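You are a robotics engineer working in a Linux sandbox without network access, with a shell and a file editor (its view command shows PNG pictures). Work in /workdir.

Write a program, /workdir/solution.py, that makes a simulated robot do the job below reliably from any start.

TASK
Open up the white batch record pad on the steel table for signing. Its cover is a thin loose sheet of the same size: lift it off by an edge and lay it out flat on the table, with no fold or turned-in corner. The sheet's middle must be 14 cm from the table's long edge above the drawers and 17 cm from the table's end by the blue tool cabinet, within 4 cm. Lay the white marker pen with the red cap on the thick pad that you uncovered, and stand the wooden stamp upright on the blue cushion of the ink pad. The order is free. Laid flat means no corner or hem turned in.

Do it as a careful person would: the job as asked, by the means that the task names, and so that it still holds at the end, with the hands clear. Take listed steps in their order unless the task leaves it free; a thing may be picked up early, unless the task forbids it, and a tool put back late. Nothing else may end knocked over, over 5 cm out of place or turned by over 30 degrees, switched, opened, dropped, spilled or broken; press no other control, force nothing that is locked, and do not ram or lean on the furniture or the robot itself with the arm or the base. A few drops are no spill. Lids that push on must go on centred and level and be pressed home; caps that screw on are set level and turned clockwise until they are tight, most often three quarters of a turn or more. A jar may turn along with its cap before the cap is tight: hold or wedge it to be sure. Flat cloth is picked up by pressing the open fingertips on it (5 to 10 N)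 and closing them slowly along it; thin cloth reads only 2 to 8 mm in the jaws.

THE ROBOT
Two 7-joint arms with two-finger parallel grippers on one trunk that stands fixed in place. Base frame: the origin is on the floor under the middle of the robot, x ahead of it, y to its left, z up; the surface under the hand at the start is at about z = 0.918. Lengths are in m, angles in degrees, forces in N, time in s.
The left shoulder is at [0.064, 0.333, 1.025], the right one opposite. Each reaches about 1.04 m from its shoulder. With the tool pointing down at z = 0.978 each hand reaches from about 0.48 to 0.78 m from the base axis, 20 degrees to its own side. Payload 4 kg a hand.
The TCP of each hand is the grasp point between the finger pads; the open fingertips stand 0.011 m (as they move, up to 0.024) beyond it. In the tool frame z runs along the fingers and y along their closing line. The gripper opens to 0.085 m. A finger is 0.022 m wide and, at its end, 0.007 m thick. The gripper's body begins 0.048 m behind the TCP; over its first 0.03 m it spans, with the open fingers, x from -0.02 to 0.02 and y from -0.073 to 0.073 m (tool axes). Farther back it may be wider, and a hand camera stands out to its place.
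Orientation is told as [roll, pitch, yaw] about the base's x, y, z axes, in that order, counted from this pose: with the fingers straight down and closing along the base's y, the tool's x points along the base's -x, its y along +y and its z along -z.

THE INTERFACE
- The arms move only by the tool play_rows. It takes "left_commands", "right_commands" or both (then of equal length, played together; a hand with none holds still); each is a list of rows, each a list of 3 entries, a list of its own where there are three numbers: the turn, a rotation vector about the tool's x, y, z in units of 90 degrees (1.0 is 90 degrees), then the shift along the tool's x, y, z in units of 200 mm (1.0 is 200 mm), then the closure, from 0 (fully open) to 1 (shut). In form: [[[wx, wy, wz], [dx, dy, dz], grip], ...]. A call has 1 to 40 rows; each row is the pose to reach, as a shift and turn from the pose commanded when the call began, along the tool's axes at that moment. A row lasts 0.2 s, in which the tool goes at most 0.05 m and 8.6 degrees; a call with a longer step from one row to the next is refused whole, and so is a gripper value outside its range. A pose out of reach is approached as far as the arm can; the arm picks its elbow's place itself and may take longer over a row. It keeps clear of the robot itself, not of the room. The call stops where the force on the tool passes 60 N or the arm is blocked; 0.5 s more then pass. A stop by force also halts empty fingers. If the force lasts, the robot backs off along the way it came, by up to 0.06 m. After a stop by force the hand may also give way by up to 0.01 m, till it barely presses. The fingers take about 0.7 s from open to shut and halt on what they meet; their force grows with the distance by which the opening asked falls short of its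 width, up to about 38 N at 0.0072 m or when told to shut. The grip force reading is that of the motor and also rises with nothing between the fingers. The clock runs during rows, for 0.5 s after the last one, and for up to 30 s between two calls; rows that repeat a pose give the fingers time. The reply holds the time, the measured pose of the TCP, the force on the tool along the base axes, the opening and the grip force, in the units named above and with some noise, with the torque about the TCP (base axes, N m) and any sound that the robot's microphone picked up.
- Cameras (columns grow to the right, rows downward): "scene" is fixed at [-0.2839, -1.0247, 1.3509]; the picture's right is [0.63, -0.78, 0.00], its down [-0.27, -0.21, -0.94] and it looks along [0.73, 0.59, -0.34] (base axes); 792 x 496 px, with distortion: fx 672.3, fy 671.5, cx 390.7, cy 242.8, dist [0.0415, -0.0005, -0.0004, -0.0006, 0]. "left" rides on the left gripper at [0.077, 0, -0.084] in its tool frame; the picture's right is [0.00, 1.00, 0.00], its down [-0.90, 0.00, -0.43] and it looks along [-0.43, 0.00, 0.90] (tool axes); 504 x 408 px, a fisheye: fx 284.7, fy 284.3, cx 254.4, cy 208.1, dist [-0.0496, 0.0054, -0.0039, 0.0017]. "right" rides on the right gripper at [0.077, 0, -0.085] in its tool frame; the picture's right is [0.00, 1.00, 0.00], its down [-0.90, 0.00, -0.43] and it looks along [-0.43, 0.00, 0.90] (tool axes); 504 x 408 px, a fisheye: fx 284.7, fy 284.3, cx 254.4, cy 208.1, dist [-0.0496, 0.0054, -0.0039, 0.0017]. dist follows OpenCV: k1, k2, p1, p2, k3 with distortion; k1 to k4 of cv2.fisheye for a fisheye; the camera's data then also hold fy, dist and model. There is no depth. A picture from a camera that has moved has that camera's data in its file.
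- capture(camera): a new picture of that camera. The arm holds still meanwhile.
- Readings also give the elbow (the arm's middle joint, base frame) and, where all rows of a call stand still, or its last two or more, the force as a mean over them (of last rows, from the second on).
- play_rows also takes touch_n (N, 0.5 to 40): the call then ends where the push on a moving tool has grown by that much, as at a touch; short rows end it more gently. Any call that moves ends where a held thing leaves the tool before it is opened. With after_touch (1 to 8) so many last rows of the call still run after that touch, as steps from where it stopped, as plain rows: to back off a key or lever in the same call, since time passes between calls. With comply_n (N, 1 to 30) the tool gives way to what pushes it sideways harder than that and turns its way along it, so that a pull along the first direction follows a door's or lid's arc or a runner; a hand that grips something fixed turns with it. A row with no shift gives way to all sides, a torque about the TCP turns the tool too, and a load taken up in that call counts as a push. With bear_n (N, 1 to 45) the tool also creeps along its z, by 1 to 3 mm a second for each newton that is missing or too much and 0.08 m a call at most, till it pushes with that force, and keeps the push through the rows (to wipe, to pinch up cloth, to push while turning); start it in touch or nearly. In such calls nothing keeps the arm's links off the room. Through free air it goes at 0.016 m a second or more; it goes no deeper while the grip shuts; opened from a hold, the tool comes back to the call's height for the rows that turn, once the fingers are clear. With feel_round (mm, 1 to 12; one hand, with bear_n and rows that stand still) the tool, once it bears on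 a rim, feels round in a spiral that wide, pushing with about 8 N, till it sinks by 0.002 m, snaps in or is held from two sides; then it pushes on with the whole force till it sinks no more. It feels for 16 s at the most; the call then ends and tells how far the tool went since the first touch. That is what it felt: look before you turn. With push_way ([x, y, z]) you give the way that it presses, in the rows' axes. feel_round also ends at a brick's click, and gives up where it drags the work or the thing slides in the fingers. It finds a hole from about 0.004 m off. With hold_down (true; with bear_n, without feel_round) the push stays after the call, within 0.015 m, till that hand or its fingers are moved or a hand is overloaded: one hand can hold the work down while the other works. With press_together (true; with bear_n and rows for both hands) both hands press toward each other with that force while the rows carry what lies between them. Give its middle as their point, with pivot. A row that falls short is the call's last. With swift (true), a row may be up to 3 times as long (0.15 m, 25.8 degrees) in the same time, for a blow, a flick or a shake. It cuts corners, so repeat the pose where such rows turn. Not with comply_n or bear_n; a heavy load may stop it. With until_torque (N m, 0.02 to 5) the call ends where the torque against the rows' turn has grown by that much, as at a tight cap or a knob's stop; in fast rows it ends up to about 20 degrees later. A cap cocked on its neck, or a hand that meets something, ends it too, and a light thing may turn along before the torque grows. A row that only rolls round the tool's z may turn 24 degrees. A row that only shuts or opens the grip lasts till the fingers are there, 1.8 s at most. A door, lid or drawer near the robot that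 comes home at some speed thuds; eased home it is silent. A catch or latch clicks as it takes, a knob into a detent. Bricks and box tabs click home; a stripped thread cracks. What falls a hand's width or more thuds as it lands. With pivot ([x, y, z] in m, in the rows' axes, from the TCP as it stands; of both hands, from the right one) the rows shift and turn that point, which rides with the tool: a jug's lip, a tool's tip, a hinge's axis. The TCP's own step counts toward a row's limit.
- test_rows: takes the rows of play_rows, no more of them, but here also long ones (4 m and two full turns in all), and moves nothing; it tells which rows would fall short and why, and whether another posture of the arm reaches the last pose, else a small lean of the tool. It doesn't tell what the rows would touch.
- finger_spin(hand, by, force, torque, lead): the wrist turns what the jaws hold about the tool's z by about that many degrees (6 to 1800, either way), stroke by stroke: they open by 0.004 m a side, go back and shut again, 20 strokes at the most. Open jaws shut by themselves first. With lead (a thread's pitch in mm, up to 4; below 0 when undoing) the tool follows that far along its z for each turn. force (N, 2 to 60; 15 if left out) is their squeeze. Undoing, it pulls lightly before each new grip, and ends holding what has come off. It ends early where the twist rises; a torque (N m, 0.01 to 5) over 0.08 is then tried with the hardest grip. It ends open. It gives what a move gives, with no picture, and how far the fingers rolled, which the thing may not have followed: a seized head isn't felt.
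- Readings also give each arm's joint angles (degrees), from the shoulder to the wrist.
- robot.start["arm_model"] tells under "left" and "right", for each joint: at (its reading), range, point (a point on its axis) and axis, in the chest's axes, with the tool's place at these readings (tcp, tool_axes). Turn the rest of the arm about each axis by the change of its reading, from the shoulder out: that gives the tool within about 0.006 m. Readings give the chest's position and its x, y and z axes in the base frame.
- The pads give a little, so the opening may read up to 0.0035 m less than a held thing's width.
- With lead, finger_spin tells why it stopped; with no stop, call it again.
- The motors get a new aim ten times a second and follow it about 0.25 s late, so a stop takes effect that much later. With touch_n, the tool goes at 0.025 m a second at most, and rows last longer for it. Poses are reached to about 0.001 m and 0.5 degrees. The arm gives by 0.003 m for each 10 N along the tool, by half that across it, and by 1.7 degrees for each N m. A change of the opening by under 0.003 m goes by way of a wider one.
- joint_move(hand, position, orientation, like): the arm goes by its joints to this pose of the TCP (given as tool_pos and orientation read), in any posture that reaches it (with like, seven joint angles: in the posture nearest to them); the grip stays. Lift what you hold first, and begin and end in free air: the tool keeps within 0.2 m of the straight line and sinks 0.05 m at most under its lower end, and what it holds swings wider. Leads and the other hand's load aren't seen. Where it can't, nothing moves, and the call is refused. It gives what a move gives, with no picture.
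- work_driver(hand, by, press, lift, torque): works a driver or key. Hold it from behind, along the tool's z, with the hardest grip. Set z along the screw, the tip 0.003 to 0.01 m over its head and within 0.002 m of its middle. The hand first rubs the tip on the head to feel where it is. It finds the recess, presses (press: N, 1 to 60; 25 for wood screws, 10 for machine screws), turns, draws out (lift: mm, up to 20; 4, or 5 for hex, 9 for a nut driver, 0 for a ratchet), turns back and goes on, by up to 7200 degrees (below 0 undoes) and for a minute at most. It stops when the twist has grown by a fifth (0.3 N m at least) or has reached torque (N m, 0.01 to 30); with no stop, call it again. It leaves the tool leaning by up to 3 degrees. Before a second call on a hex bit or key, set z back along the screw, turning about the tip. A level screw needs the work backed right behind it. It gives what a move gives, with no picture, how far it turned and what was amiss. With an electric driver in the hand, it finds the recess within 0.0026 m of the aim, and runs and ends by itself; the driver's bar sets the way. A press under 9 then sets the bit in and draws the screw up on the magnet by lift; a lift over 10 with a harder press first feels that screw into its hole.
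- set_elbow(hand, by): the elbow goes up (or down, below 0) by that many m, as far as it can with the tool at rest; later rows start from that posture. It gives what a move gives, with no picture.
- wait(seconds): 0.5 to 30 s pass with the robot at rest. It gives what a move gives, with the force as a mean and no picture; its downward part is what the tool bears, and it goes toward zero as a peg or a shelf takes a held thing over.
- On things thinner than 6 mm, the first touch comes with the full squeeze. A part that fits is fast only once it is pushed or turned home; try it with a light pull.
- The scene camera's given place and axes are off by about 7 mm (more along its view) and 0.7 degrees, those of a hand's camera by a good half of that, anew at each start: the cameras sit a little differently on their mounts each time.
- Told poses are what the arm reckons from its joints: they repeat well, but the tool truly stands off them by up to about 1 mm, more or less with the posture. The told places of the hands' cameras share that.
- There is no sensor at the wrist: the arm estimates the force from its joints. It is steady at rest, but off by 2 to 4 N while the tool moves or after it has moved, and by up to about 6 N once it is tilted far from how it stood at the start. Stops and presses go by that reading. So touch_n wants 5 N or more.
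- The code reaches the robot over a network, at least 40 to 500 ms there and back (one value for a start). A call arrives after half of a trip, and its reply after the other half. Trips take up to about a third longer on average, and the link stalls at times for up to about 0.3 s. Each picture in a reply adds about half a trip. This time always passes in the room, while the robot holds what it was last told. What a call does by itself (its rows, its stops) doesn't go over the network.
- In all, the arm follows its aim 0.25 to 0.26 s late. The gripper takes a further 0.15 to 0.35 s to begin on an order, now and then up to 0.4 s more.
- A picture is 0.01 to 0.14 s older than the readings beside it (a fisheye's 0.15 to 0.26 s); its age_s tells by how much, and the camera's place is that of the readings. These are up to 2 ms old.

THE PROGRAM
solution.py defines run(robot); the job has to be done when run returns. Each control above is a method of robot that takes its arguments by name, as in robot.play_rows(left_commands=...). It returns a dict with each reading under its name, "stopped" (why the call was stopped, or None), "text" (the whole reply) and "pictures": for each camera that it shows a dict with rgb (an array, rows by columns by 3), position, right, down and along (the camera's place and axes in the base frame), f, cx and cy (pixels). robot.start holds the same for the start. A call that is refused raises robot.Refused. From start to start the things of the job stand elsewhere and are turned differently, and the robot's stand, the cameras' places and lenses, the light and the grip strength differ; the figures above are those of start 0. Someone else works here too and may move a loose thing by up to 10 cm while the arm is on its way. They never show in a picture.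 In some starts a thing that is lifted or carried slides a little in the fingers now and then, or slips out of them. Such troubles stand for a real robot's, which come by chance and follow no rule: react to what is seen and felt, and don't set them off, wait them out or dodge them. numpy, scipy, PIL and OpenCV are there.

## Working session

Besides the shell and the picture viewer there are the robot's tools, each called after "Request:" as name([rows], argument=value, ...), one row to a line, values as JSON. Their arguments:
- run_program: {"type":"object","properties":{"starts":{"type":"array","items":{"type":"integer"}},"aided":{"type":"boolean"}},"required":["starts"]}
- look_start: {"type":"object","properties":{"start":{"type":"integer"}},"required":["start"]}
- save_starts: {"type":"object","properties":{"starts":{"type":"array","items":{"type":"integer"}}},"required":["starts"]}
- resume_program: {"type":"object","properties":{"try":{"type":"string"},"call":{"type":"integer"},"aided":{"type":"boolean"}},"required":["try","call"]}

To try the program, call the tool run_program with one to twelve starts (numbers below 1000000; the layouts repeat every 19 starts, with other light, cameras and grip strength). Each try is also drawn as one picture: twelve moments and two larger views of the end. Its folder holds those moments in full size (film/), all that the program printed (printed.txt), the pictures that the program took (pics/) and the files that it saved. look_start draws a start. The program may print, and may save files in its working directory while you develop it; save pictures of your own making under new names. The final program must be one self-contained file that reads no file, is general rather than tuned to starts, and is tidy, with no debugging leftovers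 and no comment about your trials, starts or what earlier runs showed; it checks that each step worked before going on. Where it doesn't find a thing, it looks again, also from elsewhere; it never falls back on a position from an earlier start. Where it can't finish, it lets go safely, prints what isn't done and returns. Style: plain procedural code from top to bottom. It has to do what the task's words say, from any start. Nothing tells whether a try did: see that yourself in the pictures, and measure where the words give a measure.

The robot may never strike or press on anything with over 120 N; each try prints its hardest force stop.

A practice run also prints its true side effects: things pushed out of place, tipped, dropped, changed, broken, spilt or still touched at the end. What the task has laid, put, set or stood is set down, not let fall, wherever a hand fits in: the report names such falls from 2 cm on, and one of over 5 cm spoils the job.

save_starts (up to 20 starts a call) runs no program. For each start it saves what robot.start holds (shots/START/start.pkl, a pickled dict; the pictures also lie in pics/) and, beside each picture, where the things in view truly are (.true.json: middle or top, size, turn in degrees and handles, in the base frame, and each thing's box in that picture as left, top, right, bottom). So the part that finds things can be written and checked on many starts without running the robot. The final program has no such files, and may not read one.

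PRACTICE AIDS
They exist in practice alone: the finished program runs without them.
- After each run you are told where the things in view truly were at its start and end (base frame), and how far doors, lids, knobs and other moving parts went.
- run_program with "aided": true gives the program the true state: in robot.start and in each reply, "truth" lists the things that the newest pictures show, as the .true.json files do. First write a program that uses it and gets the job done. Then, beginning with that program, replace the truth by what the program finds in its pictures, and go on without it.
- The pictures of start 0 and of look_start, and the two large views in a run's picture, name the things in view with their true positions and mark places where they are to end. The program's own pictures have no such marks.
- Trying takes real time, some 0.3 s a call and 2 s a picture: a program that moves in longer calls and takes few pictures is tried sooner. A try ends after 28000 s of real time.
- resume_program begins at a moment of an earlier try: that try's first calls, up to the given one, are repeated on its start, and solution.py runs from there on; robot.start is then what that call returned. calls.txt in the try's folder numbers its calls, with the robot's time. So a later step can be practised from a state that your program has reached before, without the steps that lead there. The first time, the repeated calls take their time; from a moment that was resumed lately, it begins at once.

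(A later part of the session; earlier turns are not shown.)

```bash
cd /workdir; for s in 111 114 116; do echo "=== $s"; cut -c1-220 runs/037_start$s/log.txt; done
```

```text
=== 111
pad [0.3688, -0.5864] -91.0 0.90 
calib [ 0.3678 -0.5806 -0.0062  0.0007 -0.0019] [-0.3  0.1  0.3 -0.1 -0.3  0.2  0.3 -0.2]
goal {'xy': array([ 0.36861595, -0.79861624]), 'angle': np.float64(-90.5)}
goal {'xy': array([ 0.37059842, -0.80063362]), 'angle': np.float64(-90.5)}
ink pad [0.3863, -0.1603] 47.5 0.95 
stamp [0.6576, -0.3604] 57.2 0.96 
marker [0.3443, -0.4028] -58.1 0.96 
cover [0.3679, -0.5802] -91.0 0.91 
overhang None
  t80 [0.3681, -0.5795, 0.9587] off [0.2, 0.7, 0.0] yaw 90 lean 0 p 0 w 0.0000 f 20.2 F [-0.3, 0.2, 1.8] q [-34, 17, 7, 103, -2, 60, -48]  
  t83 [0.3684, -0.5796, 0.9492] off [0.3, -0.1, 8.5] yaw 90 lean 0 p 0 w 0.0000 f 19.7 F [0.2, 0.9, 1.4] q [-34, 18, 7, 104, -2, 58, -48] {'touch_n': 5} stopped in row 10 (right hand): the force on the tool change
  t85 [0.3682, -0.5794, 0.9548] off [-0.2, 0.2, -0.4] yaw 90 lean 0 p 0 w 0.0000 f 20.4 F [-0.6, 0.7, 0.7] q [-34, 17, 7, 104, -2, 59, -48]  
  t87 [0.3684, -0.5799, 0.9491] off [0.2, -0.5, 8.4] yaw 90 lean 0 p 0 w 0.0000 f 20.5 F [-1.0, 1.2, 1.8] q [-34, 18, 7, 104, -2, 58, -48] {'touch_n': 5} stopped in row 6 (right hand): the force on the tool changed
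  t91 [0.3532, -0.6097, 0.949] off [-0.2, 0.3, -0.1] yaw 90 lean 0 p 0 w 0.0000 f 20.5 F [-0.5, 2.8, 4.8] q [-38, 19, 8, 103, -3, 58, -42] {'bear_n': 3} 
  t92 [0.3534, -0.6098, 0.9679] off [0.2, -0.1, -1.1] yaw 90 lean 0 p 0 w 0.0000 f 20.0 F [-1.2, 0.4, 0.0] q [-38, 18, 8, 101, -3, 62, -43]  
  t94 [0.3527, -0.6098, 1.0872] off [-0.7, 0.0, -0.8] yaw 90 lean 0 p 0 w 0.0000 f 19.8 F [-1.2, -1.6, 0.7] q [-37, 12, 9, 85, -2, 83, -43]  
cover [0.3527, -0.6111] -90.4 0.90 
overhang 0.015149788944472557
  t106 [0.2823, -0.6113, 0.9431] off [0.1, -0.7, 6.5] yaw 90 lean 43 p -0 w 0.0121 f 0.1 F [1.0, 0.8, 2.3] q [-84, 15, 5, 132, -62, 53, 47] {'touch_n': 5} stopped in row 12 (right hand): the force on the tool change
  t108 [0.294, -0.6105, 0.9433] off [0.7, 0.9, 0.2] yaw 90 lean 43 p -0 w 0.0121 f 0.1 F [-0.8, 2.7, -0.5] q [-82, 15, 4, 132, -63, 52, 46] {'touch_n': 15} 
  t109 [0.292, -0.6108, 0.9424] off [-1.2, -0.4, 0.2] yaw 90 lean 54 p -0 w 0.0115 f 0.1 F [-1.2, 2.9, 2.7] q [-90, 22, 5, 135, -72, 60, 64] {'touch_n': 15} 
  t110 [0.2927, -0.6105, 0.9419] off [0.7, 0.3, -0.5] yaw 90 lean 54 p -0 w 0.0015 f 24.9 F [0.1, 2.3, 1.7] q [-90, 22, 5, 135, -72, 60, 64]  
  t112 [0.2955, -0.6113, 0.9719] off [-0.2, -0.8, 0.0] yaw 90 lean 54 p -0 w 0.0012 f 24.6 F [0.1, 2.9, -0.6] q [-89, 17, 5, 133, -68, 62, 56]  
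  t118 [0.3352, -0.7991, 1.0468] off [-0.5, 0.3, 0.2] yaw 90 lean 55 p -0 w 0.0012 f 24.8 F [1.4, 3.4, 0.0] q [-84, 29, 5, 94, -62, 72, 27]  
  t123 [0.3014, -0.799, 0.9513] off [0.7, 0.1, -0.3] yaw 90 lean 55 p -0 w 0.0012 f 25.0 F [-0.8, 2.4, 2.1] q [-89, 37, 4, 100, -66, 68, 43] {'touch_n': 10} 
cover [0.368, -0.801] -91.9 0.90 
  t136 [0.3861, -0.1598, 1.0909] off [-0.2, 0.5, 2.9] yaw 228 lean 0 p 0 w 0.0853 f 0.1 F [-0.8, -0.9, 0.8] q [1, 10, -31, 89, 5, 83, 15]  
cushion [0.3858, -0.1595] 47.3 0.96 
stamp [0.6574, -0.3602] 59.0 0.96 
stamp [0.6575, -0.3609] 59.3 0.96 
grasp {'position': array([ 0.65754916, -0.36091123,  0.98      ]), 'yaw': np.float64(239.29839964915794), 'score': np.float64(-0.002991998245789773)}
  t146 [0.6581, -0.3612, 0.9802] off [0.6, -0.3, 0.2] yaw 240 lean 0 p 0 w 0.0552 f 0.0 F [0.3, 0.5, 2.2] q [-13, 45, -22, 54, 15, 84, 54] {'touch_n': 6} 
  t148 [0.6582, -0.3612, 0.9807] off [0.1, 0.0, 0.5] yaw 240 lean 0 p 0 w 0.0313 f 24.2 F [0.3, 0.5, 1.5] q [-13, 45, -22, 54, 15, 84, 54]  
carry [[0.658, -0.361, 1.011, 239.8], [0.522, -0.26, 1.011, 233.531], [0.386, -0.159, 1.011, 227.262]] -9.0
  t149 [0.6583, -0.3612, 1.0102] off [0.1, 0.0, -0.5] yaw 240 lean 0 p 0 w 0.0313 f 24.4 F [0.8, 0.1, -0.5] q [-12, 44, -22, 49, 15, 88, 55]  
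  t155 [0.3862, -0.1589, 1.0105] off [0.3, 0.5, -0.2] yaw 227 lean 0 p 0 w 0.0313 f 24.5 F [0.1, -1.1, -0.8] q [3, 12, -30, 101, 6, 68, 13]  
cushion [0.387, -0.1589] 47.0 0.95 
  t158 [0.3863, -0.158, 0.9955] off [0.1, 0.9, 11.5] yaw 227 lean 0 p 0 w 0.0313 f 24.9 F [-1.4, 0.5, 0.9] q [4, 14, -29, 103, 7, 65, 12] {'touch_n': 5} stopped in row 12 (right hand): the force on the tool change
cushion [0.386, -0.159] 47.1 0.96 
stamp [0.3863, -0.1583] 47.2 0.97 
pad [0.3678, -0.581] 89.5 0.92 
marker [0.3447, -0.4079] -58.1 0.92 
marker [0.3439, -0.4026] -58.2 0.95 
marker [0.344, -0.403] -58.4 0.92 
grasp {'position': array([ 0.34395648, -0.40299686,  0.944     ]), 'yaw': np.float64(121.57531561057942), 'score': np.float64(-0.001623421947102912)}
  t179 [0.3446, -0.4031, 0.9442] off [0.6, -0.1, 0.2] yaw 121 lean -0 p -0 w 0.0341 f 0.0 F [0.0, -0.2, 2.2] q [-17, 6, -2, 121, 0, 53, -44] {'touch_n': 6} 
  t180 [0.3446, -0.4031, 0.9442] off [0.0, 0.0, 0.0] yaw 121 lean -0 p -0 w 0.0000 f 19.6 F [0.2, -0.1, 2.1] q [-17, 6, -2, 121, 0, 53, -44]  
pad [0.3683, -0.5812] 89.6 0.91 
marker [0.3863, -0.3589] -48.3 0.95 
pad [0.368, -0.5815] 89.6 0.92 
marker [0.3855, -0.3577] -48.3 0.94 
marker [0.3859, -0.3584] -48.3 0.92 
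grasp {'position': array([ 0.38586843, -0.35841738,  0.944     ]), 'yaw': np.float64(131.68284499782396), 'score': np.float64(-0.0005857750108802407)}
  t203 [0.3866, -0.3588, 0.9443] off [0.7, -0.4, 0.3] yaw 132 lean -0 p -0 w 0.0341 f 0.0 F [-1.2, 0.3, 0.4] q [-11, 10, -7, 116, 2, 54, -45] {'touch_n': 6} 
  t205 [0.3866, -0.3588, 0.9443] off [0.0, 0.0, 0.0] yaw 131 lean -0 p -0 w 0.0164 f 24.6 F [-0.9, 0.8, 0.5] q [-11, 10, -7, 116, 2, 54, -45]  
carry [[0.387, -0.359, 0.974, 131.3], [0.377, -0.471, 0.974, 110.436], [0.368, -0.582, 0.974, 89.572]] -9.0
  t206 [0.3866, -0.3587, 0.9742] off [0.0, 0.1, -0.1] yaw 131 lean -0 p -0 w 0.0164 f 25.0 F [-0.7, -0.1, -1.6] q [-11, 8, -6, 112, 1, 60, -45]  
  t210 [0.3686, -0.5827, 0.9744] off [0.6, -0.4, 0.1] yaw 90 lean -0 p -0 w 0.0164 f 24.9 F [-0.3, 1.4, -1.0] q [-33, 17, 8, 101, -2, 63, -48]  
pad [0.3675, -0.5811] 89.8 0.87 
  t215 [0.3687, -0.5829, 0.9512] off [0.1, -0.2, 10.2] yaw 90 lean -0 p -0 w 0.0164 f 24.8 F [-0.9, 0.3, 3.2] q [-33, 18, 8, 103, -3, 59, -48] {'touch_n': 5} stopped in row 18 (right hand): the force on the tool change
pad [0.368, -0.5816] 89.5 0.86 
marker [0.3679, -0.5828] -90.4 0.94 
cover [0.3685, -0.8013] -91.7 0.90 
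cushion [0.3857, -0.1594] 47.2 0.96 
stamp [0.3865, -0.1582] 47.1 0.97 
pad [0.3681, -0.5816] 89.5 0.88 
marker [0.3676, -0.5829] -90.7 0.94 
Done: the cover lies flat in its place
Done: the stamp stands on the cushion
Done: the marker lies on the open pad
=== 114
pad [0.3762, -0.5831] -91.2 0.87 
calib [ 3.702e-01 -5.793e-01 -3.600e-03  5.700e-03  2.000e-04] [ 0.  -0.8  0.   0.8  0.   0.3 -0.  -0.3]
goal {'xy': array([ 0.36974785, -0.79729934]), 'angle': np.float64(-91.0)}
goal {'xy': array([ 0.37091734, -0.80129749]), 'angle': np.float64(-90.5)}
ink pad [0.4101, -0.277] -165.9 0.95 
stamp [0.5394, -0.2015] 67.4 0.97 
marker [0.3149, -0.4503] -156.0 0.94 
cover [0.3697, -0.5793] -90.9 0.90 
overhang None
  t70 [0.37, -0.5793, 0.9585] off [0.3, 0.0, -0.2] yaw 90 lean -0 p 0 w 0.0000 f 20.1 F [0.3, 1.7, 0.3] q [-33, 17, 7, 103, -2, 60, -49]  
  t73 [0.3704, -0.5795, 0.9497] off [0.4, -0.2, 9.0] yaw 90 lean -0 p 0 w 0.0000 f 20.6 F [-0.5, 2.1, 0.7] q [-33, 18, 7, 104, -2, 58, -49] {'touch_n': 5} stopped in row 10 (right hand): the force on the tool change
  t75 [0.3704, -0.5797, 0.9554] off [0.0, -0.2, -0.3] yaw 90 lean -0 p 0 w 0.0000 f 20.4 F [0.1, 1.8, -1.3] q [-33, 18, 7, 103, -2, 59, -49]  
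  t77 [0.3701, -0.5795, 0.9496] off [-0.3, 0.2, 8.9] yaw 90 lean -0 p 0 w 0.0000 f 20.5 F [-0.1, 2.0, 1.3] q [-33, 18, 7, 104, -2, 58, -49] {'touch_n': 5} stopped in row 6 (right hand): the force on the tool changed
  t80 [0.3553, -0.6089, 0.9497] off [0.0, 0.2, 0.1] yaw 90 lean -0 p 0 w 0.0000 f 20.7 F [1.2, 3.4, 3.9] q [-37, 19, 8, 102, -3, 59, -44] {'bear_n': 3} 
  t82 [0.355, -0.6095, 0.9684] off [-0.3, -0.6, -1.3] yaw 90 lean -0 p 0 w 0.0000 f 20.0 F [0.1, 2.4, -1.1] q [-37, 18, 9, 101, -3, 62, -44]  
  t83 [0.3551, -0.6097, 1.0879] off [0.1, -0.2, -0.1] yaw 90 lean -0 p 0 w 0.0000 f 20.3 F [1.0, 1.6, -1.6] q [-36, 13, 10, 84, -2, 83, -44]  
cover [0.3554, -0.6095] -90.4 0.85 
overhang 0.015436379649189317
  t94 [0.2846, -0.609, 0.9429] off [-0.3, 0.0, 6.3] yaw 90 lean 43 p 0 w 0.0112 f 0.1 F [0.2, 1.6, 1.8] q [-83, 14, 6, 132, -62, 52, 46] {'touch_n': 5} stopped in row 13 (right hand): the force on the tool change
  t96 [0.2966, -0.6092, 0.9431] off [1.0, -0.1, 0.2] yaw 90 lean 43 p 0 w 0.0115 f 0.1 F [-1.0, 1.2, 0.2] q [-81, 15, 5, 132, -63, 51, 45] {'touch_n': 15} 
  t98 [0.295, -0.609, 0.9419] off [-0.7, 0.2, -0.0] yaw 90 lean 54 p 0 w 0.0115 f 0.0 F [-0.1, 0.6, 0.1] q [-89, 22, 5, 136, -73, 60, 64] {'touch_n': 15} 
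  t99 [0.2949, -0.6089, 0.9412] off [-0.1, 0.1, -0.7] yaw 90 lean 54 p 0 w 0.0014 f 24.8 F [-0.5, -0.5, 1.2] q [-89, 22, 5, 136, -73, 60, 64]  
  t101 [0.2979, -0.6093, 0.9718] off [0.0, -0.4, 0.6] yaw 90 lean 54 p 0 w 0.0011 f 24.7 F [-0.7, 0.0, -0.7] q [-88, 17, 6, 134, -69, 62, 56]  
  t106 [0.3364, -0.7988, 1.0452] off [-0.0, 0.2, -1.4] yaw 89 lean 55 p 0 w 0.0014 f 24.5 F [0.3, 0.6, 1.5] q [-84, 29, 5, 94, -63, 71, 28]  
  t111 [0.3002, -0.799, 0.9525] off [-1.2, -0.2, 0.9] yaw 90 lean 55 p 0 w 0.0014 f 24.8 F [-0.6, 1.2, -0.1] q [-88, 37, 5, 100, -66, 68, 43] {'touch_n': 10} 
cover [0.3668, -0.799] -91.5 0.88 
  t122 [0.4089, -0.2769, 1.0904] off [-1.2, 0.1, 2.4] yaw 194 lean 0 p 0 w 0.0853 f 0.0 F [0.6, 3.1, -0.6] q [-6, 6, -16, 92, 2, 82, 4]  
cushion [0.4081, -0.2747] -166.1 0.96 
stamp [0.5293, -0.2221] 77.6 0.88 FALLEN
stamp [0.5395, -0.2036] 65.7 0.71 
stamp [0.5383, -0.2039] 64.3 0.77 
grasp {'position': array([ 0.53834637, -0.20386061,  0.98      ]), 'yaw': np.float64(244.33985699776935), 'score': np.float64(-0.007800715011153301)}
  t132 [0.5386, -0.2039, 0.9803] off [0.3, -0.0, 0.3] yaw 244 lean 0 p 0 w 0.0551 f 0.0 F [1.1, 1.0, 1.0] q [-1, 31, -26, 80, 14, 72, 38] {'touch_n': 6} 
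  t134 [0.5387, -0.2039, 0.9804] off [0.1, 0.0, 0.1] yaw 244 lean 0 p 0 w 0.0313 f 25.0 F [1.4, 1.0, 0.9] q [-1, 31, -26, 80, 14, 72, 38]  
carry [[0.539, -0.204, 1.01, 244.2], [0.473, -0.239, 1.01, 219.062], [0.408, -0.275, 1.01, 193.924]] -9.0
  t135 [0.5381, -0.2038, 1.0103] off [-0.6, 0.1, -0.1] yaw 244 lean 0 p 0 w 0.0313 f 25.3 F [0.0, 2.4, -1.7] q [-1, 30, -26, 77, 13, 77, 39]  
  t138 [0.4078, -0.2746, 1.0099] off [-0.4, 0.0, -0.5] yaw 194 lean 0 p 0 w 0.0313 f 24.6 F [0.7, 1.9, -0.4] q [-6, 9, -17, 104, 2, 67, 2]  
cushion [0.4081, -0.2748] -166.2 0.97 
  t141 [0.408, -0.2741, 0.9948] off [0.2, 0.5, 10.8] yaw 194 lean 0 p 0 w 0.0313 f 24.6 F [0.2, 0.4, 1.5] q [-6, 10, -17, 106, 3, 64, 2] {'touch_n': 5} stopped in row 14 (right hand): the force on the tool change
cushion [0.4083, -0.2744] -166.4 0.95 
stamp [0.4075, -0.2741] 17.5 0.92 
pad [0.3701, -0.5802] 89.2 0.90 
marker [0.3138, -0.4516] -156.0 0.93 
marker [0.3574, -0.4431] -155.4 0.92 
pad [0.3699, -0.5796] 89.3 0.90 
marker [0.3792, -0.4443] -155.0 0.91 
marker [0.3792, -0.4442] -154.9 0.91 
marker [0.3758, -0.4387] -155.3 0.93 
marker [0.3745, -0.4396] -155.3 0.92 
grasp {'position': array([ 0.37450822, -0.43962867,  0.944     ]), 'yaw': np.float64(204.74515053226844), 'score': np.float64(-0.0012742473386578013)}
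  t173 [0.3751, -0.4399, 0.9441] off [0.6, -0.3, 0.1] yaw 204 lean -0 p -1 w 0.0335 f 0.1 F [0.1, 1.6, 0.2] q [-23, 11, -5, 115, 2, 54, 41] {'touch_n': 6} 
  t174 [0.375, -0.4399, 0.9441] off [-0.1, 0.0, 0.0] yaw 204 lean -0 p -1 w 0.0169 f 24.5 F [0.0, 1.4, 0.0] q [-23, 11, -5, 115, 2, 54, 41]  
carry [[0.375, -0.44, 0.974, 204.5], [0.372, -0.51, 0.974, 236.925], [0.37, -0.579, 0.974, 269.349]] -9.0
  t176 [0.3747, -0.4396, 0.9747] off [-0.3, 0.3, 0.6] yaw 204 lean -0 p -1 w 0.0169 f 24.7 F [-1.5, 1.6, -0.8] q [-23, 8, -5, 112, 2, 60, 42]  
  t179 [0.3697, -0.5789, 0.9733] off [-0.2, 0.3, -0.8] yaw 270 lean -0 p -1 w 0.0169 f 24.8 F [-0.9, 0.3, -0.2] q [-44, 16, -8, 102, 3, 61, 126]  
pad [0.371, -0.5817] 89.2 0.91 
  t183 [0.3707, -0.5793, 0.951] off [1.0, -0.4, 10.0] yaw 270 lean -0 p -1 w 0.0169 f 25.0 F [-0.6, 1.3, 1.1] q [-44, 18, -7, 104, 3, 57, 125] {'touch_n': 5} stopped in row 18 (right hand): the force on the tool change
pad [0.3699, -0.5798] 89.3 0.88 
marker [0.3706, -0.5723] -91.4 0.95 
cover [0.3677, -0.7986] -91.3 0.87 
cushion [0.4087, -0.2742] -166.4 0.95 
stamp [0.4075, -0.274] 17.6 0.93 
pad [0.3702, -0.5798] 89.3 0.88 
marker [0.3706, -0.5731] -91.4 0.95 
Done: the cover lies flat in its place
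Done: the stamp stands on the cushion
Done: the marker lies on the open pad
=== 116
pad [0.3716, -0.6245] -90.5 0.90 
calib [ 3.711e-01 -6.280e-01  2.900e-03  3.000e-04  1.000e-04] [-0.   0.3  0.  -0.3 -0.   0.   0.  -0. ]
goal {'xy': array([ 0.37541928, -0.8419845 ]), 'angle': np.float64(-89.0)}
goal None
  t66 [0.3875, -0.7995, 1.1622] off [-3.6, -1.5, -5.8] yaw 0 lean 0 p 0 w 0.0853 f 0.1 F [0.8, -0.7, -1.0] q [-55, 44, 0, 19, 1, 117, -125]  
goal {'xy': array([ 0.37146718, -0.84609724]), 'angle': np.float64(-91.5)}
ink pad [0.3183, -0.3802] 91.6 0.94 
stamp [0.5049, -0.2638] 42.1 0.97 
marker [0.2967, -0.5097] -15.5 0.96 
cover [0.371, -0.6274] -90.7 0.92 
overhang None
  t85 [0.3717, -0.6276, 0.9584] off [0.7, -0.2, -0.3] yaw 90 lean -0 p -0 w 0.0000 f 27.2 F [0.4, -0.3, 1.7] q [-58, 23, -20, 96, 8, 62, -54]  
  t87 [0.3722, -0.6272, 0.9499] off [0.5, 0.4, 9.2] yaw 90 lean -0 p -0 w 0.0000 f 27.6 F [-1.1, 0.6, 0.2] q [-58, 24, -19, 97, 8, 61, -54] {'touch_n': 5} stopped in row 8 (right hand): the force on the tool changed
  t89 [0.3716, -0.627, 0.9556] off [-0.6, 0.2, -0.3] yaw 90 lean -0 p -0 w 0.0000 f 27.2 F [-0.4, 0.1, 0.1] q [-58, 23, -19, 96, 8, 62, -54]  
  t91 [0.3716, -0.6279, 0.95] off [0.0, -0.9, 9.3] yaw 90 lean -0 p -0 w 0.0000 f 27.5 F [0.0, -2.3, 1.7] q [-58, 24, -19, 97, 8, 61, -54] {'touch_n': 5} stopped in row 6 (right hand): the force on the tool changed
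  t95 [0.3564, -0.6569, 0.9499] off [-0.3, 0.3, -0.1] yaw 90 lean 0 p -0 w 0.0000 f 27.0 F [0.4, 0.5, 3.6] q [-61, 25, -18, 95, 8, 62, -50] {'bear_n': 3} 
  t97 [0.3567, -0.6569, 0.9682] off [0.3, 0.0, -1.7] yaw 90 lean 0 p -0 w 0.0000 f 27.6 F [-0.4, -1.9, -1.0] q [-60, 24, -18, 93, 8, 65, -49]  
  t99 [0.3562, -0.6564, 1.0888] off [-0.5, 0.5, 0.8] yaw 90 lean 0 p -0 w 0.0000 f 27.1 F [-1.2, -0.5, -0.7] q [-60, 19, -17, 77, 5, 85, -47]  
cover [0.3552, -0.658] -90.2 0.89 
overhang 0.01552883095959122
  t113 [0.2848, -0.6581, 0.9434] off [0.1, -0.3, 6.8] yaw 90 lean 43 p 0 w 0.0125 f 0.1 F [1.2, -0.5, 3.8] q [-95, 20, -9, 124, -57, 50, 40] {'touch_n': 5} stopped in row 13 (right hand): the force on the tool change
  t115 [0.2952, -0.6581, 0.9438] off [-0.6, 0.0, 0.4] yaw 90 lean 43 p 0 w 0.0125 f 0.0 F [-0.8, 0.8, 4.4] q [-94, 20, -9, 124, -58, 49, 39] {'touch_n': 15} 
  t117 [0.2945, -0.6581, 0.9429] off [0.2, 0.0, 0.3] yaw 90 lean 54 p 0 w 0.0120 f 0.0 F [1.6, 1.1, 4.0] q [-102, 27, -11, 127, -67, 55, 56] {'touch_n': 15} 
  t119 [0.2953, -0.6579, 0.9419] off [0.8, 0.2, -1.0] yaw 90 lean 54 p 0 w 0.0013 f 35.3 F [1.7, 0.9, 0.3] q [-101, 27, -11, 127, -68, 55, 56]  
  t121 [0.2981, -0.6585, 0.9718] off [-0.2, -0.6, -0.1] yaw 90 lean 54 p 0 w 0.0013 f 34.6 F [1.8, 0.0, -1.4] q [-101, 22, -11, 125, -65, 58, 50]  
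  t127 [0.3401, -0.8428, 1.0456] off [0.6, 1.1, -1.0] yaw 90 lean 55 p -0 w 0.0013 f 34.7 F [0.0, 0.0, 0.6] q [-92, 35, -9, 84, -55, 69, 20]  
  t132 [0.3046, -0.8446, 0.9517] off [0.1, -0.7, 0.1] yaw 90 lean 55 p -0 w 0.0013 f 34.9 F [3.3, 1.1, -1.1] q [-97, 42, -10, 90, -56, 63, 33] {'touch_n': 10} 
cover [0.3724, -0.8445] -91.2 0.91 
cushion [0.317, -0.3814] 91.5 0.95 
stamp [0.5046, -0.2638] 41.6 0.92 
stamp [0.5046, -0.2638] 42.1 0.94 
grasp {'position': array([ 0.50459893, -0.26383859,  0.98      ]), 'yaw': np.float64(222.12819224611374), 'score': np.float64(-0.0011409612305685356)}
  t157 [0.5052, -0.2636, 0.9804] off [0.6, 0.2, 0.4] yaw 222 lean -0 p -0 w 0.0553 f 0.1 F [-2.0, 0.6, 1.9] q [-10, 26, -28, 90, 13, 68, 22] {'touch_n': 6} 
  t159 [0.5052, -0.2635, 0.9804] off [0.0, 0.1, 0.0] yaw 222 lean -0 p -0 w 0.0312 f 34.4 F [-1.3, 1.5, 1.7] q [-10, 26, -28, 90, 13, 68, 22]  
carry [[0.505, -0.264, 1.01, 221.9], [0.411, -0.322, 1.01, 246.713], [0.317, -0.381, 1.01, 271.527]] -9.0
  t160 [0.5048, -0.2638, 1.0111] off [-0.4, -0.3, 0.7] yaw 222 lean -0 p -0 w 0.0312 f 35.0 F [-0.2, -0.1, -1.7] q [-10, 24, -28, 86, 12, 74, 23]  
  t164 [0.3176, -0.3806, 1.0091] off [0.6, 0.1, -1.3] yaw 272 lean -0 p -0 w 0.0312 f 35.0 F [-0.2, -0.2, -1.9] q [-41, -3, -28, 116, -1, 66, 105]  
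cushion [0.3172, -0.3793] 91.4 0.98 
  t168 [0.3176, -0.381, 0.9946] off [0.0, -0.4, 10.6] yaw 272 lean -0 p -0 w 0.0312 f 35.0 F [0.4, -0.5, 0.3] q [-41, -2, -28, 119, -1, 63, 104] {'touch_n': 5} stopped in row 13 (right hand): the force on the tool change
cushion [0.317, -0.3818] 91.6 0.96 
stamp [0.3188, -0.3812] 91.9 0.96 
pad [0.3712, -0.6292] 90.1 0.92 
marker [0.2952, -0.5099] -15.9 0.94 
marker [0.2947, -0.5101] -15.5 0.91 
grasp {'position': array([ 0.29470543, -0.51012484,  0.944     ]), 'yaw': np.float64(164.46445162128782), 'score': np.float64(-0.0023222581064391077)}
  t194 [0.2946, -0.51, 0.9428] off [-0.1, 0.1, -1.2] yaw 164 lean -0 p 0 w 0.0340 f 0.1 F [1.9, -1.3, 1.0] q [-79, 10, -47, 120, 10, 53, 11] {'touch_n': 6} 
  t196 [0.2947, -0.5101, 0.9431] off [0.1, -0.1, 0.3] yaw 164 lean -0 p 0 w 0.0000 f 26.3 F [1.8, -0.7, -0.3] q [-79, 10, -47, 120, 9, 53, 12]  
pad [0.3713, -0.629] 90.0 0.92 
marker [0.3828, -0.5112] -14.1 0.90 
marker [0.383, -0.5067] -14.4 0.94 
pad [0.3711, -0.6289] 90.0 0.92 
marker [0.3826, -0.5114] -13.9 0.90 
marker [0.3812, -0.506] -14.3 0.95 
marker [0.3819, -0.5064] -14.4 0.92 
grasp {'position': array([ 0.38188374, -0.50641932,  0.944     ]), 'yaw': np.float64(165.63011798516595), 'score': np.float64(-0.0001505899258297916)}
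  t224 [0.3827, -0.5066, 0.9437] off [0.8, -0.2, -0.3] yaw 166 lean -0 p -0 w 0.0345 f 0.1 F [-0.6, -0.6, 1.6] q [-68, 24, -53, 108, 22, 60, -9] {'touch_n': 6} 
  t226 [0.3826, -0.5065, 0.9439] off [-0.1, 0.1, 0.2] yaw 166 lean -0 p -0 w 0.0165 f 34.3 F [-0.2, -0.7, 1.5] q [-68, 24, -53, 108, 22, 60, -9]  
carry [[0.383, -0.506, 0.974, 165.6], [0.377, -0.568, 0.974, 127.822], [0.371, -0.63, 0.974, 90.044]] -9.0
  t228 [0.3831, -0.5066, 0.974] off [0.5, -0.1, 0.1] yaw 166 lean -0 p -0 w 0.0165 f 34.5 F [-1.0, -1.9, -1.2] q [-69, 21, -54, 105, 19, 64, -6]  
  t231 [0.3711, -0.6299, 0.9739] off [-0.0, -0.3, 0.0] yaw 90 lean -0 p -0 w 0.0165 f 34.2 F [2.4, 0.5, 1.0] q [-66, 24, -32, 94, 14, 67, -59]  
pad [0.3708, -0.629] 90.3 0.88 
  t236 [0.3709, -0.6302, 0.9511] off [-0.2, -0.3, 10.1] yaw 90 lean -0 p -0 w 0.0165 f 34.7 F [-1.4, -0.7, 0.9] q [-66, 26, -31, 96, 14, 63, -60] {'touch_n': 5} stopped in row 18 (right hand): the force on the tool chang
pad [0.3715, -0.6291] 90.0 0.87 
marker [0.3713, -0.6263] -90.1 0.94 
cover [0.3725, -0.8441] -91.2 0.90 
cushion [0.317, -0.3819] 91.5 0.95 
stamp [0.319, -0.381] 91.4 0.96 
pad [0.3713, -0.6291] 90.0 0.86 
marker [0.3711, -0.6265] -90.0 0.94 
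Done: the cover lies flat in its place
Done: the stamp stands on the cushion
Done: the marker lies on the open pad
```

```bash
cd /workdir; ls runs/037_start110 runs/037_start110/film; cat runs/037_start110/printed.txt; for s in 110 111 112 113 114 115 116 117 118; do echo "== $s"; grep -E "overhang 0|lean 54|lean 43" runs/037_start$s/log.txt | cut -c1-120; done
```

```text
runs/037_start110:
calls.txt
film
film.png
log.txt
pics
printed.txt
solution.py

runs/037_start110/film:
00_0s.png
01_12s.png
02_24s.png
03_54s.png
04_78s.png
05_90s.png
06_103s.png
07_122s.png
08_140s.png
09_169s.png
10_193s.png
11_207s.png
Done: the cover lies flat in its place
Done: the stamp stands on the cushion
Done: the marker lies on the open pad
== 110
overhang 0.016014506234154888
  t101 [0.3302, -0.6086, 0.943] off [-0.7, 0.0, 6.4] yaw 90 lean 43 p 0 w 0.0121 f 0.1 F [-0.2, -0.4, 2.1] q [-75, 15, 4
  t103 [0.3415, -0.6091, 0.9435] off [0.3, -0.4, 0.5] yaw 89 lean 43 p 0 w 0.0121 f 0.0 F [-2.9, -0.3, 3.2] q [-74, 15, 
  t105 [0.34, -0.6086, 0.9428] off [-0.6, 0.6, 0.5] yaw 90 lean 54 p -0 w 0.0115 f 0.1 F [-2.2, 2.2, 2.7] q [-82, 22, 3,
  t106 [0.3407, -0.6093, 0.9413] off [0.7, -0.7, -1.5] yaw 90 lean 54 p -0 w 0.0013 f 38.8 F [-0.8, 0.8, 0.3] q [-82, 22
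  t108 [0.3437, -0.6094, 0.9715] off [0.0, -0.1, 0.2] yaw 90 lean 54 p 0 w 0.0013 f 38.7 F [1.1, 0.6, -1.0] q [-81, 17, 
== 111
overhang 0.015149788944472557
  t106 [0.2823, -0.6113, 0.9431] off [0.1, -0.7, 6.5] yaw 90 lean 43 p -0 w 0.0121 f 0.1 F [1.0, 0.8, 2.3] q [-84, 15, 5
  t108 [0.294, -0.6105, 0.9433] off [0.7, 0.9, 0.2] yaw 90 lean 43 p -0 w 0.0121 f 0.1 F [-0.8, 2.7, -0.5] q [-82, 15, 4
  t109 [0.292, -0.6108, 0.9424] off [-1.2, -0.4, 0.2] yaw 90 lean 54 p -0 w 0.0115 f 0.1 F [-1.2, 2.9, 2.7] q [-90, 22, 
  t110 [0.2927, -0.6105, 0.9419] off [0.7, 0.3, -0.5] yaw 90 lean 54 p -0 w 0.0015 f 24.9 F [0.1, 2.3, 1.7] q [-90, 22, 
  t112 [0.2955, -0.6113, 0.9719] off [-0.2, -0.8, 0.0] yaw 90 lean 54 p -0 w 0.0012 f 24.6 F [0.1, 2.9, -0.6] q [-89, 17
== 112
overhang 0.013514507817977776
  t124 [0.2817, -0.6073, 0.9429] off [-1.1, 0.1, 6.3] yaw 89 lean 43 p -0 w 0.0125 f 0.1 F [0.0, -0.3, 2.4] q [-84, 14, 
  t126 [0.2925, -0.6076, 0.9433] off [-0.2, -0.2, 0.4] yaw 89 lean 43 p -0 w 0.0125 f 0.0 F [-2.7, -1.8, 2.7] q [-82, 14
  t128 [0.2918, -0.607, 0.9428] off [0.2, 0.6, 0.7] yaw 89 lean 54 p 0 w 0.0119 f 0.0 F [-2.9, -2.8, 3.7] q [-90, 22, 5,
  t129 [0.2926, -0.6071, 0.9412] off [0.8, -0.1, -1.6] yaw 89 lean 54 p 0 w 0.0013 f 44.4 F [-0.8, -2.0, 1.8] q [-90, 22
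  t131 [0.2958, -0.6073, 0.9716] off [0.2, -0.2, 0.4] yaw 89 lean 54 p 0 w 0.0013 f 45.3 F [-1.2, -2.3, -0.6] q [-89, 17
== 113
overhang 0.01438355256476315
  t104 [0.2845, -0.6098, 0.943] off [-0.2, 0.4, 6.4] yaw 90 lean 43 p -0 w 0.0120 f 0.0 F [0.3, 2.7, 2.3] q [-83, 15, 5,
  t106 [0.2958, -0.6104, 0.9435] off [0.3, -0.6, 0.5] yaw 90 lean 43 p 0 w 0.0123 f 0.2 F [0.1, 0.9, 1.9] q [-82, 15, 4,
  t107 [0.2945, -0.6106, 0.9427] off [-0.5, -0.1, 0.3] yaw 90 lean 54 p -0 w 0.0120 f 0.1 F [-1.7, 1.7, 4.1] q [-90, 22,
  t109 [0.295, -0.6102, 0.9415] off [0.5, 0.4, -1.2] yaw 90 lean 54 p 0 w 0.0011 f 41.4 F [4.0, 0.7, 0.2] q [-90, 22, 4,
  t111 [0.2986, -0.6109, 0.9709] off [0.6, -0.7, -0.6] yaw 90 lean 54 p 0 w 0.0011 f 40.2 F [3.1, 1.4, -1.3] q [-89, 17,
== 114
overhang 0.015436379649189317
  t94 [0.2846, -0.609, 0.9429] off [-0.3, 0.0, 6.3] yaw 90 lean 43 p 0 w 0.0112 f 0.1 F [0.2, 1.6, 1.8] q [-83, 14, 6, 1
  t96 [0.2966, -0.6092, 0.9431] off [1.0, -0.1, 0.2] yaw 90 lean 43 p 0 w 0.0115 f 0.1 F [-1.0, 1.2, 0.2] q [-81, 15, 5,
  t98 [0.295, -0.609, 0.9419] off [-0.7, 0.2, -0.0] yaw 90 lean 54 p 0 w 0.0115 f 0.0 F [-0.1, 0.6, 0.1] q [-89, 22, 5, 
  t99 [0.2949, -0.6089, 0.9412] off [-0.1, 0.1, -0.7] yaw 90 lean 54 p 0 w 0.0014 f 24.8 F [-0.5, -0.5, 1.2] q [-89, 22,
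  t101 [0.2979, -0.6093, 0.9718] off [0.0, -0.4, 0.6] yaw 90 lean 54 p 0 w 0.0011 f 24.7 F [-0.7, 0.0, -0.7] q [-88, 17,
== 115
overhang 0.014845262264741282
  t97 [0.3322, -0.6093, 0.9435] off [-0.4, 0.1, 6.9] yaw 90 lean 43 p -0 w 0.0120 f 0.0 F [0.2, 0.4, 1.1] q [-79, 15, -2
  t99 [0.3436, -0.6097, 0.9435] off [0.4, -0.3, 0.0] yaw 90 lean 43 p -0 w 0.0120 f 0.0 F [-0.6, 0.0, -0.4] q [-78, 16, 
  t100 [0.342, -0.6097, 0.9429] off [-0.7, -0.0, 0.6] yaw 90 lean 54 p 0 w 0.0115 f 0.1 F [-0.5, -0.3, 2.4] q [-86, 22, 
  t102 [0.3429, -0.6092, 0.9418] off [0.9, 0.5, -1.1] yaw 90 lean 54 p 0 w 0.0017 f 24.0 F [0.3, -0.6, 0.0] q [-86, 22, 
  t104 [0.3456, -0.6094, 0.9722] off [-0.3, -0.2, 0.4] yaw 90 lean 54 p 0 w 0.0017 f 23.2 F [-0.7, 1.2, -0.1] q [-85, 17
== 116
overhang 0.01552883095959122
  t113 [0.2848, -0.6581, 0.9434] off [0.1, -0.3, 6.8] yaw 90 lean 43 p 0 w 0.0125 f 0.1 F [1.2, -0.5, 3.8] q [-95, 20, -
  t115 [0.2952, -0.6581, 0.9438] off [-0.6, 0.0, 0.4] yaw 90 lean 43 p 0 w 0.0125 f 0.0 F [-0.8, 0.8, 4.4] q [-94, 20, -
  t117 [0.2945, -0.6581, 0.9429] off [0.2, 0.0, 0.3] yaw 90 lean 54 p 0 w 0.0120 f 0.0 F [1.6, 1.1, 4.0] q [-102, 27, -1
  t119 [0.2953, -0.6579, 0.9419] off [0.8, 0.2, -1.0] yaw 90 lean 54 p 0 w 0.0013 f 35.3 F [1.7, 0.9, 0.3] q [-101, 27, 
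  t121 [0.2981, -0.6585, 0.9718] off [-0.2, -0.6, -0.1] yaw 90 lean 54 p 0 w 0.0013 f 34.6 F [1.8, 0.0, -1.4] q [-101, 2
== 117
overhang 0.016211628904582897
  t123 [0.3334, -0.6103, 0.9431] off [-0.2, 0.2, 6.5] yaw 90 lean 43 p 0 w 0.0117 f 0.0 F [0.9, -1.4, 1.7] q [-74, 16, 4
  t126 [0.3436, -0.6106, 0.9433] off [-0.8, -0.3, 0.2] yaw 90 lean 43 p 0 w 0.0117 f 0.0 F [-1.7, -1.6, 3.1] q [-73, 16,
  t128 [0.3434, -0.6102, 0.9426] off [0.6, 0.4, 0.4] yaw 90 lean 54 p 0 w 0.0113 f 0.1 F [-0.4, -1.9, 3.2] q [-81, 22, 4
  t129 [0.3443, -0.6106, 0.9419] off [0.9, -0.4, -0.7] yaw 90 lean 54 p 0 w 0.0012 f 30.8 F [1.8, -1.3, 0.8] q [-80, 22,
  t131 [0.3474, -0.6101, 0.9717] off [0.1, 0.5, -0.2] yaw 90 lean 54 p 0 w 0.0012 f 30.9 F [1.3, -0.7, -1.0] q [-79, 17,
== 118
overhang 0.015651120125513132
  t105 [0.3333, -0.6083, 0.9435] off [-1.0, 0.1, 6.9] yaw 89 lean 43 p 0 w 0.0125 f 0.1 F [-2.2, -1.3, 1.7] q [-74, 15, 
  t107 [0.3439, -0.6088, 0.944] off [-0.4, -0.4, 0.5] yaw 89 lean 43 p 0 w 0.0125 f 0.1 F [-5.9, -0.8, 4.1] q [-73, 15, 
  t109 [0.3432, -0.6088, 0.9434] off [0.2, 0.0, 0.6] yaw 90 lean 54 p -0 w 0.0120 f 0.1 F [-5.8, -1.7, 3.3] q [-81, 22, 
  t110 [0.3437, -0.608, 0.942] off [0.5, 0.8, -1.4] yaw 90 lean 54 p -0 w 0.0013 f 40.6 F [-2.9, -1.8, 2.1] q [-81, 22, 
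  t112 [0.3469, -0.6082, 0.9716] off [0.2, -0.2, -0.4] yaw 90 lean 54 p -0 w 0.0013 f 41.0 F [-2.8, -1.4, 0.3] q [-80, 1
```

```bash
cd /workdir; sed -n '/^def carry_cover/,/^def open_pad/p' dev/p_job_026.py; cat dev/e20.py
```

```text
def carry_cover(arm, cover, goal):
    """Take the cover by its overhanging edge and lay it out at the goal; False if the edge was missed."""
    facing = wrap(cover["angle"] + 90, 180)
    yaw, ahead = facing + 90, at_height(heading(facing), 0)

    def lower_tip():
        return arm["position"] + arm["axes"] @ [0, arm["width"] / 2, tip_length(arm["width"])]

    def lower_tip_at(place, lean, width, **pace):
        reach = tool_axes(yaw, lean) @ [0, width / 2, tip_length(width)]
        return dict(position=place - reach, yaw=yaw, lean=lean, width=width, **pace)

    # The lower fingertip comes down on the table before the edge, slides under it and raises it a little.
    before = at_height(cover["xy"], TABLE_Z) - (SHEET_SHORT / 2 + 0.006) * ahead
    take_posture(arm, cover["xy"], LOOK_Z)
    move(arm, dict(width=0.02))
    move(arm, lower_tip_at(before + 0.032 * UP, 43, 0.02), lower_tip_at(before + 0.012 * UP, 43, 0.02, rows=3))
    if move(arm, lower_tip_at(before - 0.003 * UP, 43, 0.02, step=0.001), touch_n=5):
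        return False
    move(arm, dict(position=arm["position"] + 0.011 * ahead, step=0.002), touch_n=15)
    move(arm, lower_tip_at(lower_tip() + 0.004 * ahead + 0.004 * UP, 48, 0.02, rows=5), touch_n=15)
    move(arm, dict(width=0))
    if arm["gap"] < 0.004:
        move(arm, dict(position=arm["position"] + 0.003 * ahead + 0.025 * UP, step=0.005))
    if not 0.0002 < arm["gap"] < 0.004:
        move(arm, dict(width=0.02), dict(position=arm["position"] - 0.02 * ahead + 0.005 * UP, rows=4))
        return False

    # The cover hangs clear of the pad on its way; its far edge lands first and the hand backs off as it sinks.
    end = at_height(goal["xy"], TABLE_Z + 0.02) - (SHEET_SHORT / 2 - 0.003) * ahead
    if move(arm, lower_tip_at(lower_tip() + 0.022 * ahead + 0.072 * UP, 55, 0, step=0.008),
            lower_tip_at(end + 0.035 * ahead + 0.095 * UP, 55, 0, step=0.012)):
        move(arm, lower_tip_at(end + 0.005 * ahead + 0.04 * UP, 55, 0, step=0.006),
             lower_tip_at(end, 55, 0, step=0.006), touch_n=10)
    lower = arm["position"] - 0.004 * UP
    move(arm, dict(width=0.008), dict(position=lower, rows=2), dict(position=lower - 0.022 * ahead, rows=4),
         dict(position=lower - 0.022 * ahead + 0.05 * UP, rows=3))
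    return True


def open_pad(arm, scene):

def run(robot):
    print = builtins.print
    arm = dict(robot=robot, width=OPEN, camera_shift=np.zeros(3))
    note(arm, robot.start, 90)
    def truth(name="batch record sheet"):
        r = robot.capture(camera="right")
        return [t for t in r["truth"] if t["name"] == name][0]
    def tip_at(place, lean, width, **pace):
        reach = tool_axes(yaw, lean) @ [0, width / 2, tip_length(width)]
        return dict(position=place - reach, yaw=yaw, lean=lean, width=width, **pace)
    def tip():
        return arm["position"] + arm["axes"] @ [0, arm["width"] / 2, tip_length(arm["width"])]
    def depth():
        t = truth()
        c = np.array(t["own_corners"])[:2].mean(0)
        return "%.1f/%.1f" % (1000 * (tip() - c) @ ahead, 1000 * (t["top_z"] - tip()[2]))
    pad = np.array(truth("batch record pad")["centre"][:2])
    for i, (lean, over, width, push, fwd, up, lean1) in enumerate(VARIANTS):
        c = np.array(truth()["own_corners"]).mean(0)
        if i:
            slide_cover(arm, dict(xy=c[:2]), PAD_Z, pad + [-over / 1000, -0.03])
        rise(arm)
        C = np.array(truth()["own_corners"]); c = C.mean(0)
        d = (C[2:].mean(0) - C[:2].mean(0))[:2]
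        facing = np.degrees(np.arctan2(d[1], d[0])); yaw, ahead = facing + 90, at_height(heading(facing), 0)
        edge = at_height(c[:2], TABLE_Z) - 0.0525 * ahead
        take_posture(arm, c[:2], LOOK_Z)
        move(arm, dict(width=width))
        move(arm, tip_at(edge - 0.006 * ahead + 0.032 * UP, lean, width), tip_at(edge - 0.006 * ahead + 0.012 * UP, lean, width, rows=3))
        move(arm, tip_at(edge - 0.006 * ahead - 0.003 * UP, lean, width, step=0.001), touch_n=5)
        move(arm, dict(position=arm["position"] + push / 1000 * ahead, step=0.002), touch_n=15)
        d0 = depth()
        move(arm, tip_at(tip() + fwd / 1000 * ahead + up / 1000 * UP, lean1, width, rows=5), touch_n=15)
        d1 = depth()
        move(arm, dict(width=0.004))
        d2 = depth() + " w%.1f" % (1000 * arm["gap"])
        move(arm, dict(width=0.012))
        move(arm, dict(position=arm["position"] - 0.02 * ahead, rows=4))
        look_from(arm, pad, 90)
        t = truth()
        print(lean, width, push, fwd, up, lean1, "| ov %.0f" % (1000 * (pad[0] - c[0])), d0, d1, d2, "top", t["top_z"])
```

```bash
cd /workdir; for s in 100 101 102 103 104 105 106 107 108 109; do echo "== $s"; grep -E "overhang 0|lean 48.*w 0.00" runs/033_start$s/log.txt | cut -c1-120; done; tail -5 runs/037_start110/calls.txt | cut -c1-300; ls runs/037_start110/pics | head -80
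```

```text
== 100
overhang 0.015190934422521108
  t115 [0.298, -0.6099, 0.9493] off [0.1, 0.1, -0.1] yaw 90 lean 48 p 0 w 0.0011 f 29.2 F [2.2, -0.5, 2.3]  
  t117 [0.3016, -0.6089, 0.9741] off [0.6, 1.0, -0.2] yaw 90 lean 48 p 0 w 0.0011 f 28.7 F [2.3, -0.1, 1.0]  
== 101
overhang 0.014738675923532209
  t117 [0.3517, -0.6101, 0.948] off [0.2, -0.5, 0.1] yaw 90 lean 48 p 0 w 0.0012 f 28.7 F [1.2, 0.3, -1.4]  
  t119 [0.3542, -0.6099, 0.9733] off [-0.5, 0.2, 0.3] yaw 90 lean 48 p 0 w 0.0012 f 28.9 F [0.3, 0.1, -3.1]  
== 102
overhang 0.015009797910467627
  t124 [0.3009, -0.6132, 0.9496] off [0.1, 0.1, 0.0] yaw 89 lean 48 p 0 w 0.0013 f 35.9 F [2.0, 1.2, -0.2]  
  t126 [0.3043, -0.6129, 0.9746] off [0.4, 0.3, 0.0] yaw 89 lean 48 p 0 w 0.0013 f 35.9 F [1.3, 0.6, 1.7]  
== 103
overhang 0.015642806472840436
  t124 [0.3507, -0.611, 0.9481] off [-0.1, -0.1, 0.1] yaw 90 lean 48 p -0 w 0.0014 f 30.4 F [1.9, -1.9, 0.4]  
  t126 [0.3542, -0.6107, 0.9735] off [0.5, 0.3, 0.4] yaw 90 lean 48 p 0 w 0.0014 f 30.4 F [2.1, -1.5, 0.7]  
== 104
overhang 0.015866208385679963
  t108 [0.3514, -0.6085, 0.949] off [0.3, 0.1, 0.0] yaw 89 lean 48 p -0 w 0.0000 f 25.7 F [1.5, 1.7, 2.4]  
  t110 [0.3544, -0.6082, 0.9742] off [0.0, 0.3, 0.2] yaw 89 lean 48 p -0 w 0.0000 f 25.9 F [1.2, 2.8, 3.7]  
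overhang 0.015386959586093471
  t147 [0.3502, -0.6095, 0.9486] off [0.0, 0.1, -0.1] yaw 89 lean 48 p -0 w 0.0012 f 34.6 F [1.4, 3.3, 4.2]  
  t149 [0.3534, -0.6086, 0.9737] off [0.2, 1.0, 0.1] yaw 89 lean 48 p -0 w 0.0012 f 35.1 F [-0.2, 3.8, 1.1]  
== 105
overhang 0.014907825540130237
  t98 [0.3518, -0.5616, 0.9489] off [-0.2, 0.1, -0.1] yaw 90 lean 48 p 0 w 0.0000 f 33.1 F [0.2, 0.8, -0.4]  
  t100 [0.3547, -0.5611, 0.9739] off [-0.1, 0.5, 0.0] yaw 90 lean 48 p 0 w 0.0000 f 33.6 F [-0.9, 1.0, 1.3]  
overhang 0.0021652302096469445
overhang 0.01386085754159907
  t136 [0.3514, -0.5627, 0.9494] off [0.0, -0.1, -0.1] yaw 90 lean 48 p -0 w 0.0011 f 43.6 F [-1.1, 0.3, 0.3]  
  t138 [0.3551, -0.5629, 0.9741] off [0.7, -0.2, -0.3] yaw 90 lean 48 p -0 w 0.0011 f 43.8 F [-1.1, 0.6, -1.4]  
== 106
overhang 0.014329852283302011
  t98 [0.3507, -0.5598, 0.9492] off [-0.1, 0.1, 0.1] yaw 90 lean 48 p 0 w 0.0000 f 17.1 F [0.3, 2.5, 0.3]  
  t100 [0.3534, -0.5597, 0.9739] off [-0.3, 0.1, -0.3] yaw 90 lean 48 p 0 w 0.0000 f 17.1 F [0.4, 3.1, -1.2]  
overhang 0.003995604070912698
overhang 0.014468430709371826
  t136 [0.3504, -0.5616, 0.9493] off [0.0, 0.1, -0.1] yaw 90 lean 48 p 0 w 0.0016 f 22.0 F [0.5, 1.5, 0.4]  
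  t138 [0.3533, -0.5617, 0.9742] off [-0.1, -0.1, -0.1] yaw 90 lean 48 p 0 w 0.0016 f 21.7 F [2.0, 2.1, -2.7]  
== 107
overhang 0.01633440415132119
  t98 [0.2993, -0.6109, 0.9489] off [0.0, 0.0, 0.0] yaw 90 lean 48 p -0 w 0.0012 f 32.8 F [0.6, 2.0, 1.2]  
  t100 [0.3017, -0.6105, 0.9739] off [-0.6, 0.4, 0.0] yaw 90 lean 48 p 0 w 0.0012 f 32.6 F [1.5, 1.3, 1.4]  
== 108
overhang 0.013975464972831602
  t110 [0.351, -0.6582, 0.9486] off [-0.1, 0.1, -0.2] yaw 90 lean 48 p 0 w 0.0012 f 33.5 F [1.3, -1.1, -0.1]  
  t112 [0.3541, -0.6582, 0.9734] off [0.1, 0.0, -0.2] yaw 90 lean 48 p 0 w 0.0012 f 33.8 F [1.0, 0.1, 0.6]  
== 109
overhang 0.016002046073665704
  t109 [0.3998, -0.6082, 0.9487] off [0.0, 0.1, 0.0] yaw 90 lean 48 p 0 w 0.0016 f 22.6 F [-0.9, 1.1, -1.5]  
  t111 [0.4031, -0.6078, 0.9743] off [0.3, 0.4, 0.6] yaw 90 lean 48 p 0 w 0.0016 f 23.0 F [-1.5, 1.6, -2.1]  
104 196.5 s capture
105 202.4 s play_rows
106 202.7 s capture
107 206.6 s play_rows
108 206.8 s capture
000_left.json
000_left.png
000_right.json
000_right.png
000_scene.json
000_scene.png
005_right.json
005_right.png
007_right.json
007_right.png
009_right.json
009_right.png
012_right.json
012_right.png
014_right.json
014_right.png
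016_right.json
016_right.png
018_right.json
018_right.png
021_right.json
021_right.png
023_right.json
023_right.png
025_right.json
025_right.png
028_right.json
028_right.png
030_right.json
030_right.png
032_right.json
032_right.png
035_right.json
035_right.png
037_right.json
037_right.png
040_right.json
040_right.png
042_right.json
042_right.png
045_right.json
045_right.png
047_right.json
047_right.png
050_right.json
050_right.png
061_right.json
061_right.png
081_right.json
081_right.png
084_right.json
084_right.png
086_right.json
086_right.png
088_right.json
088_right.png
095_right.json
095_right.png
102_right.json
102_right.png
105_right.json
105_right.png
107_right.json
107_right.png
109_right.json
109_right.png
117_right.json
117_right.png
124_right.json
124_right.png
126_right.json
126_right.png
128_right.json
128_right.png
131_right.json
131_right.png
```

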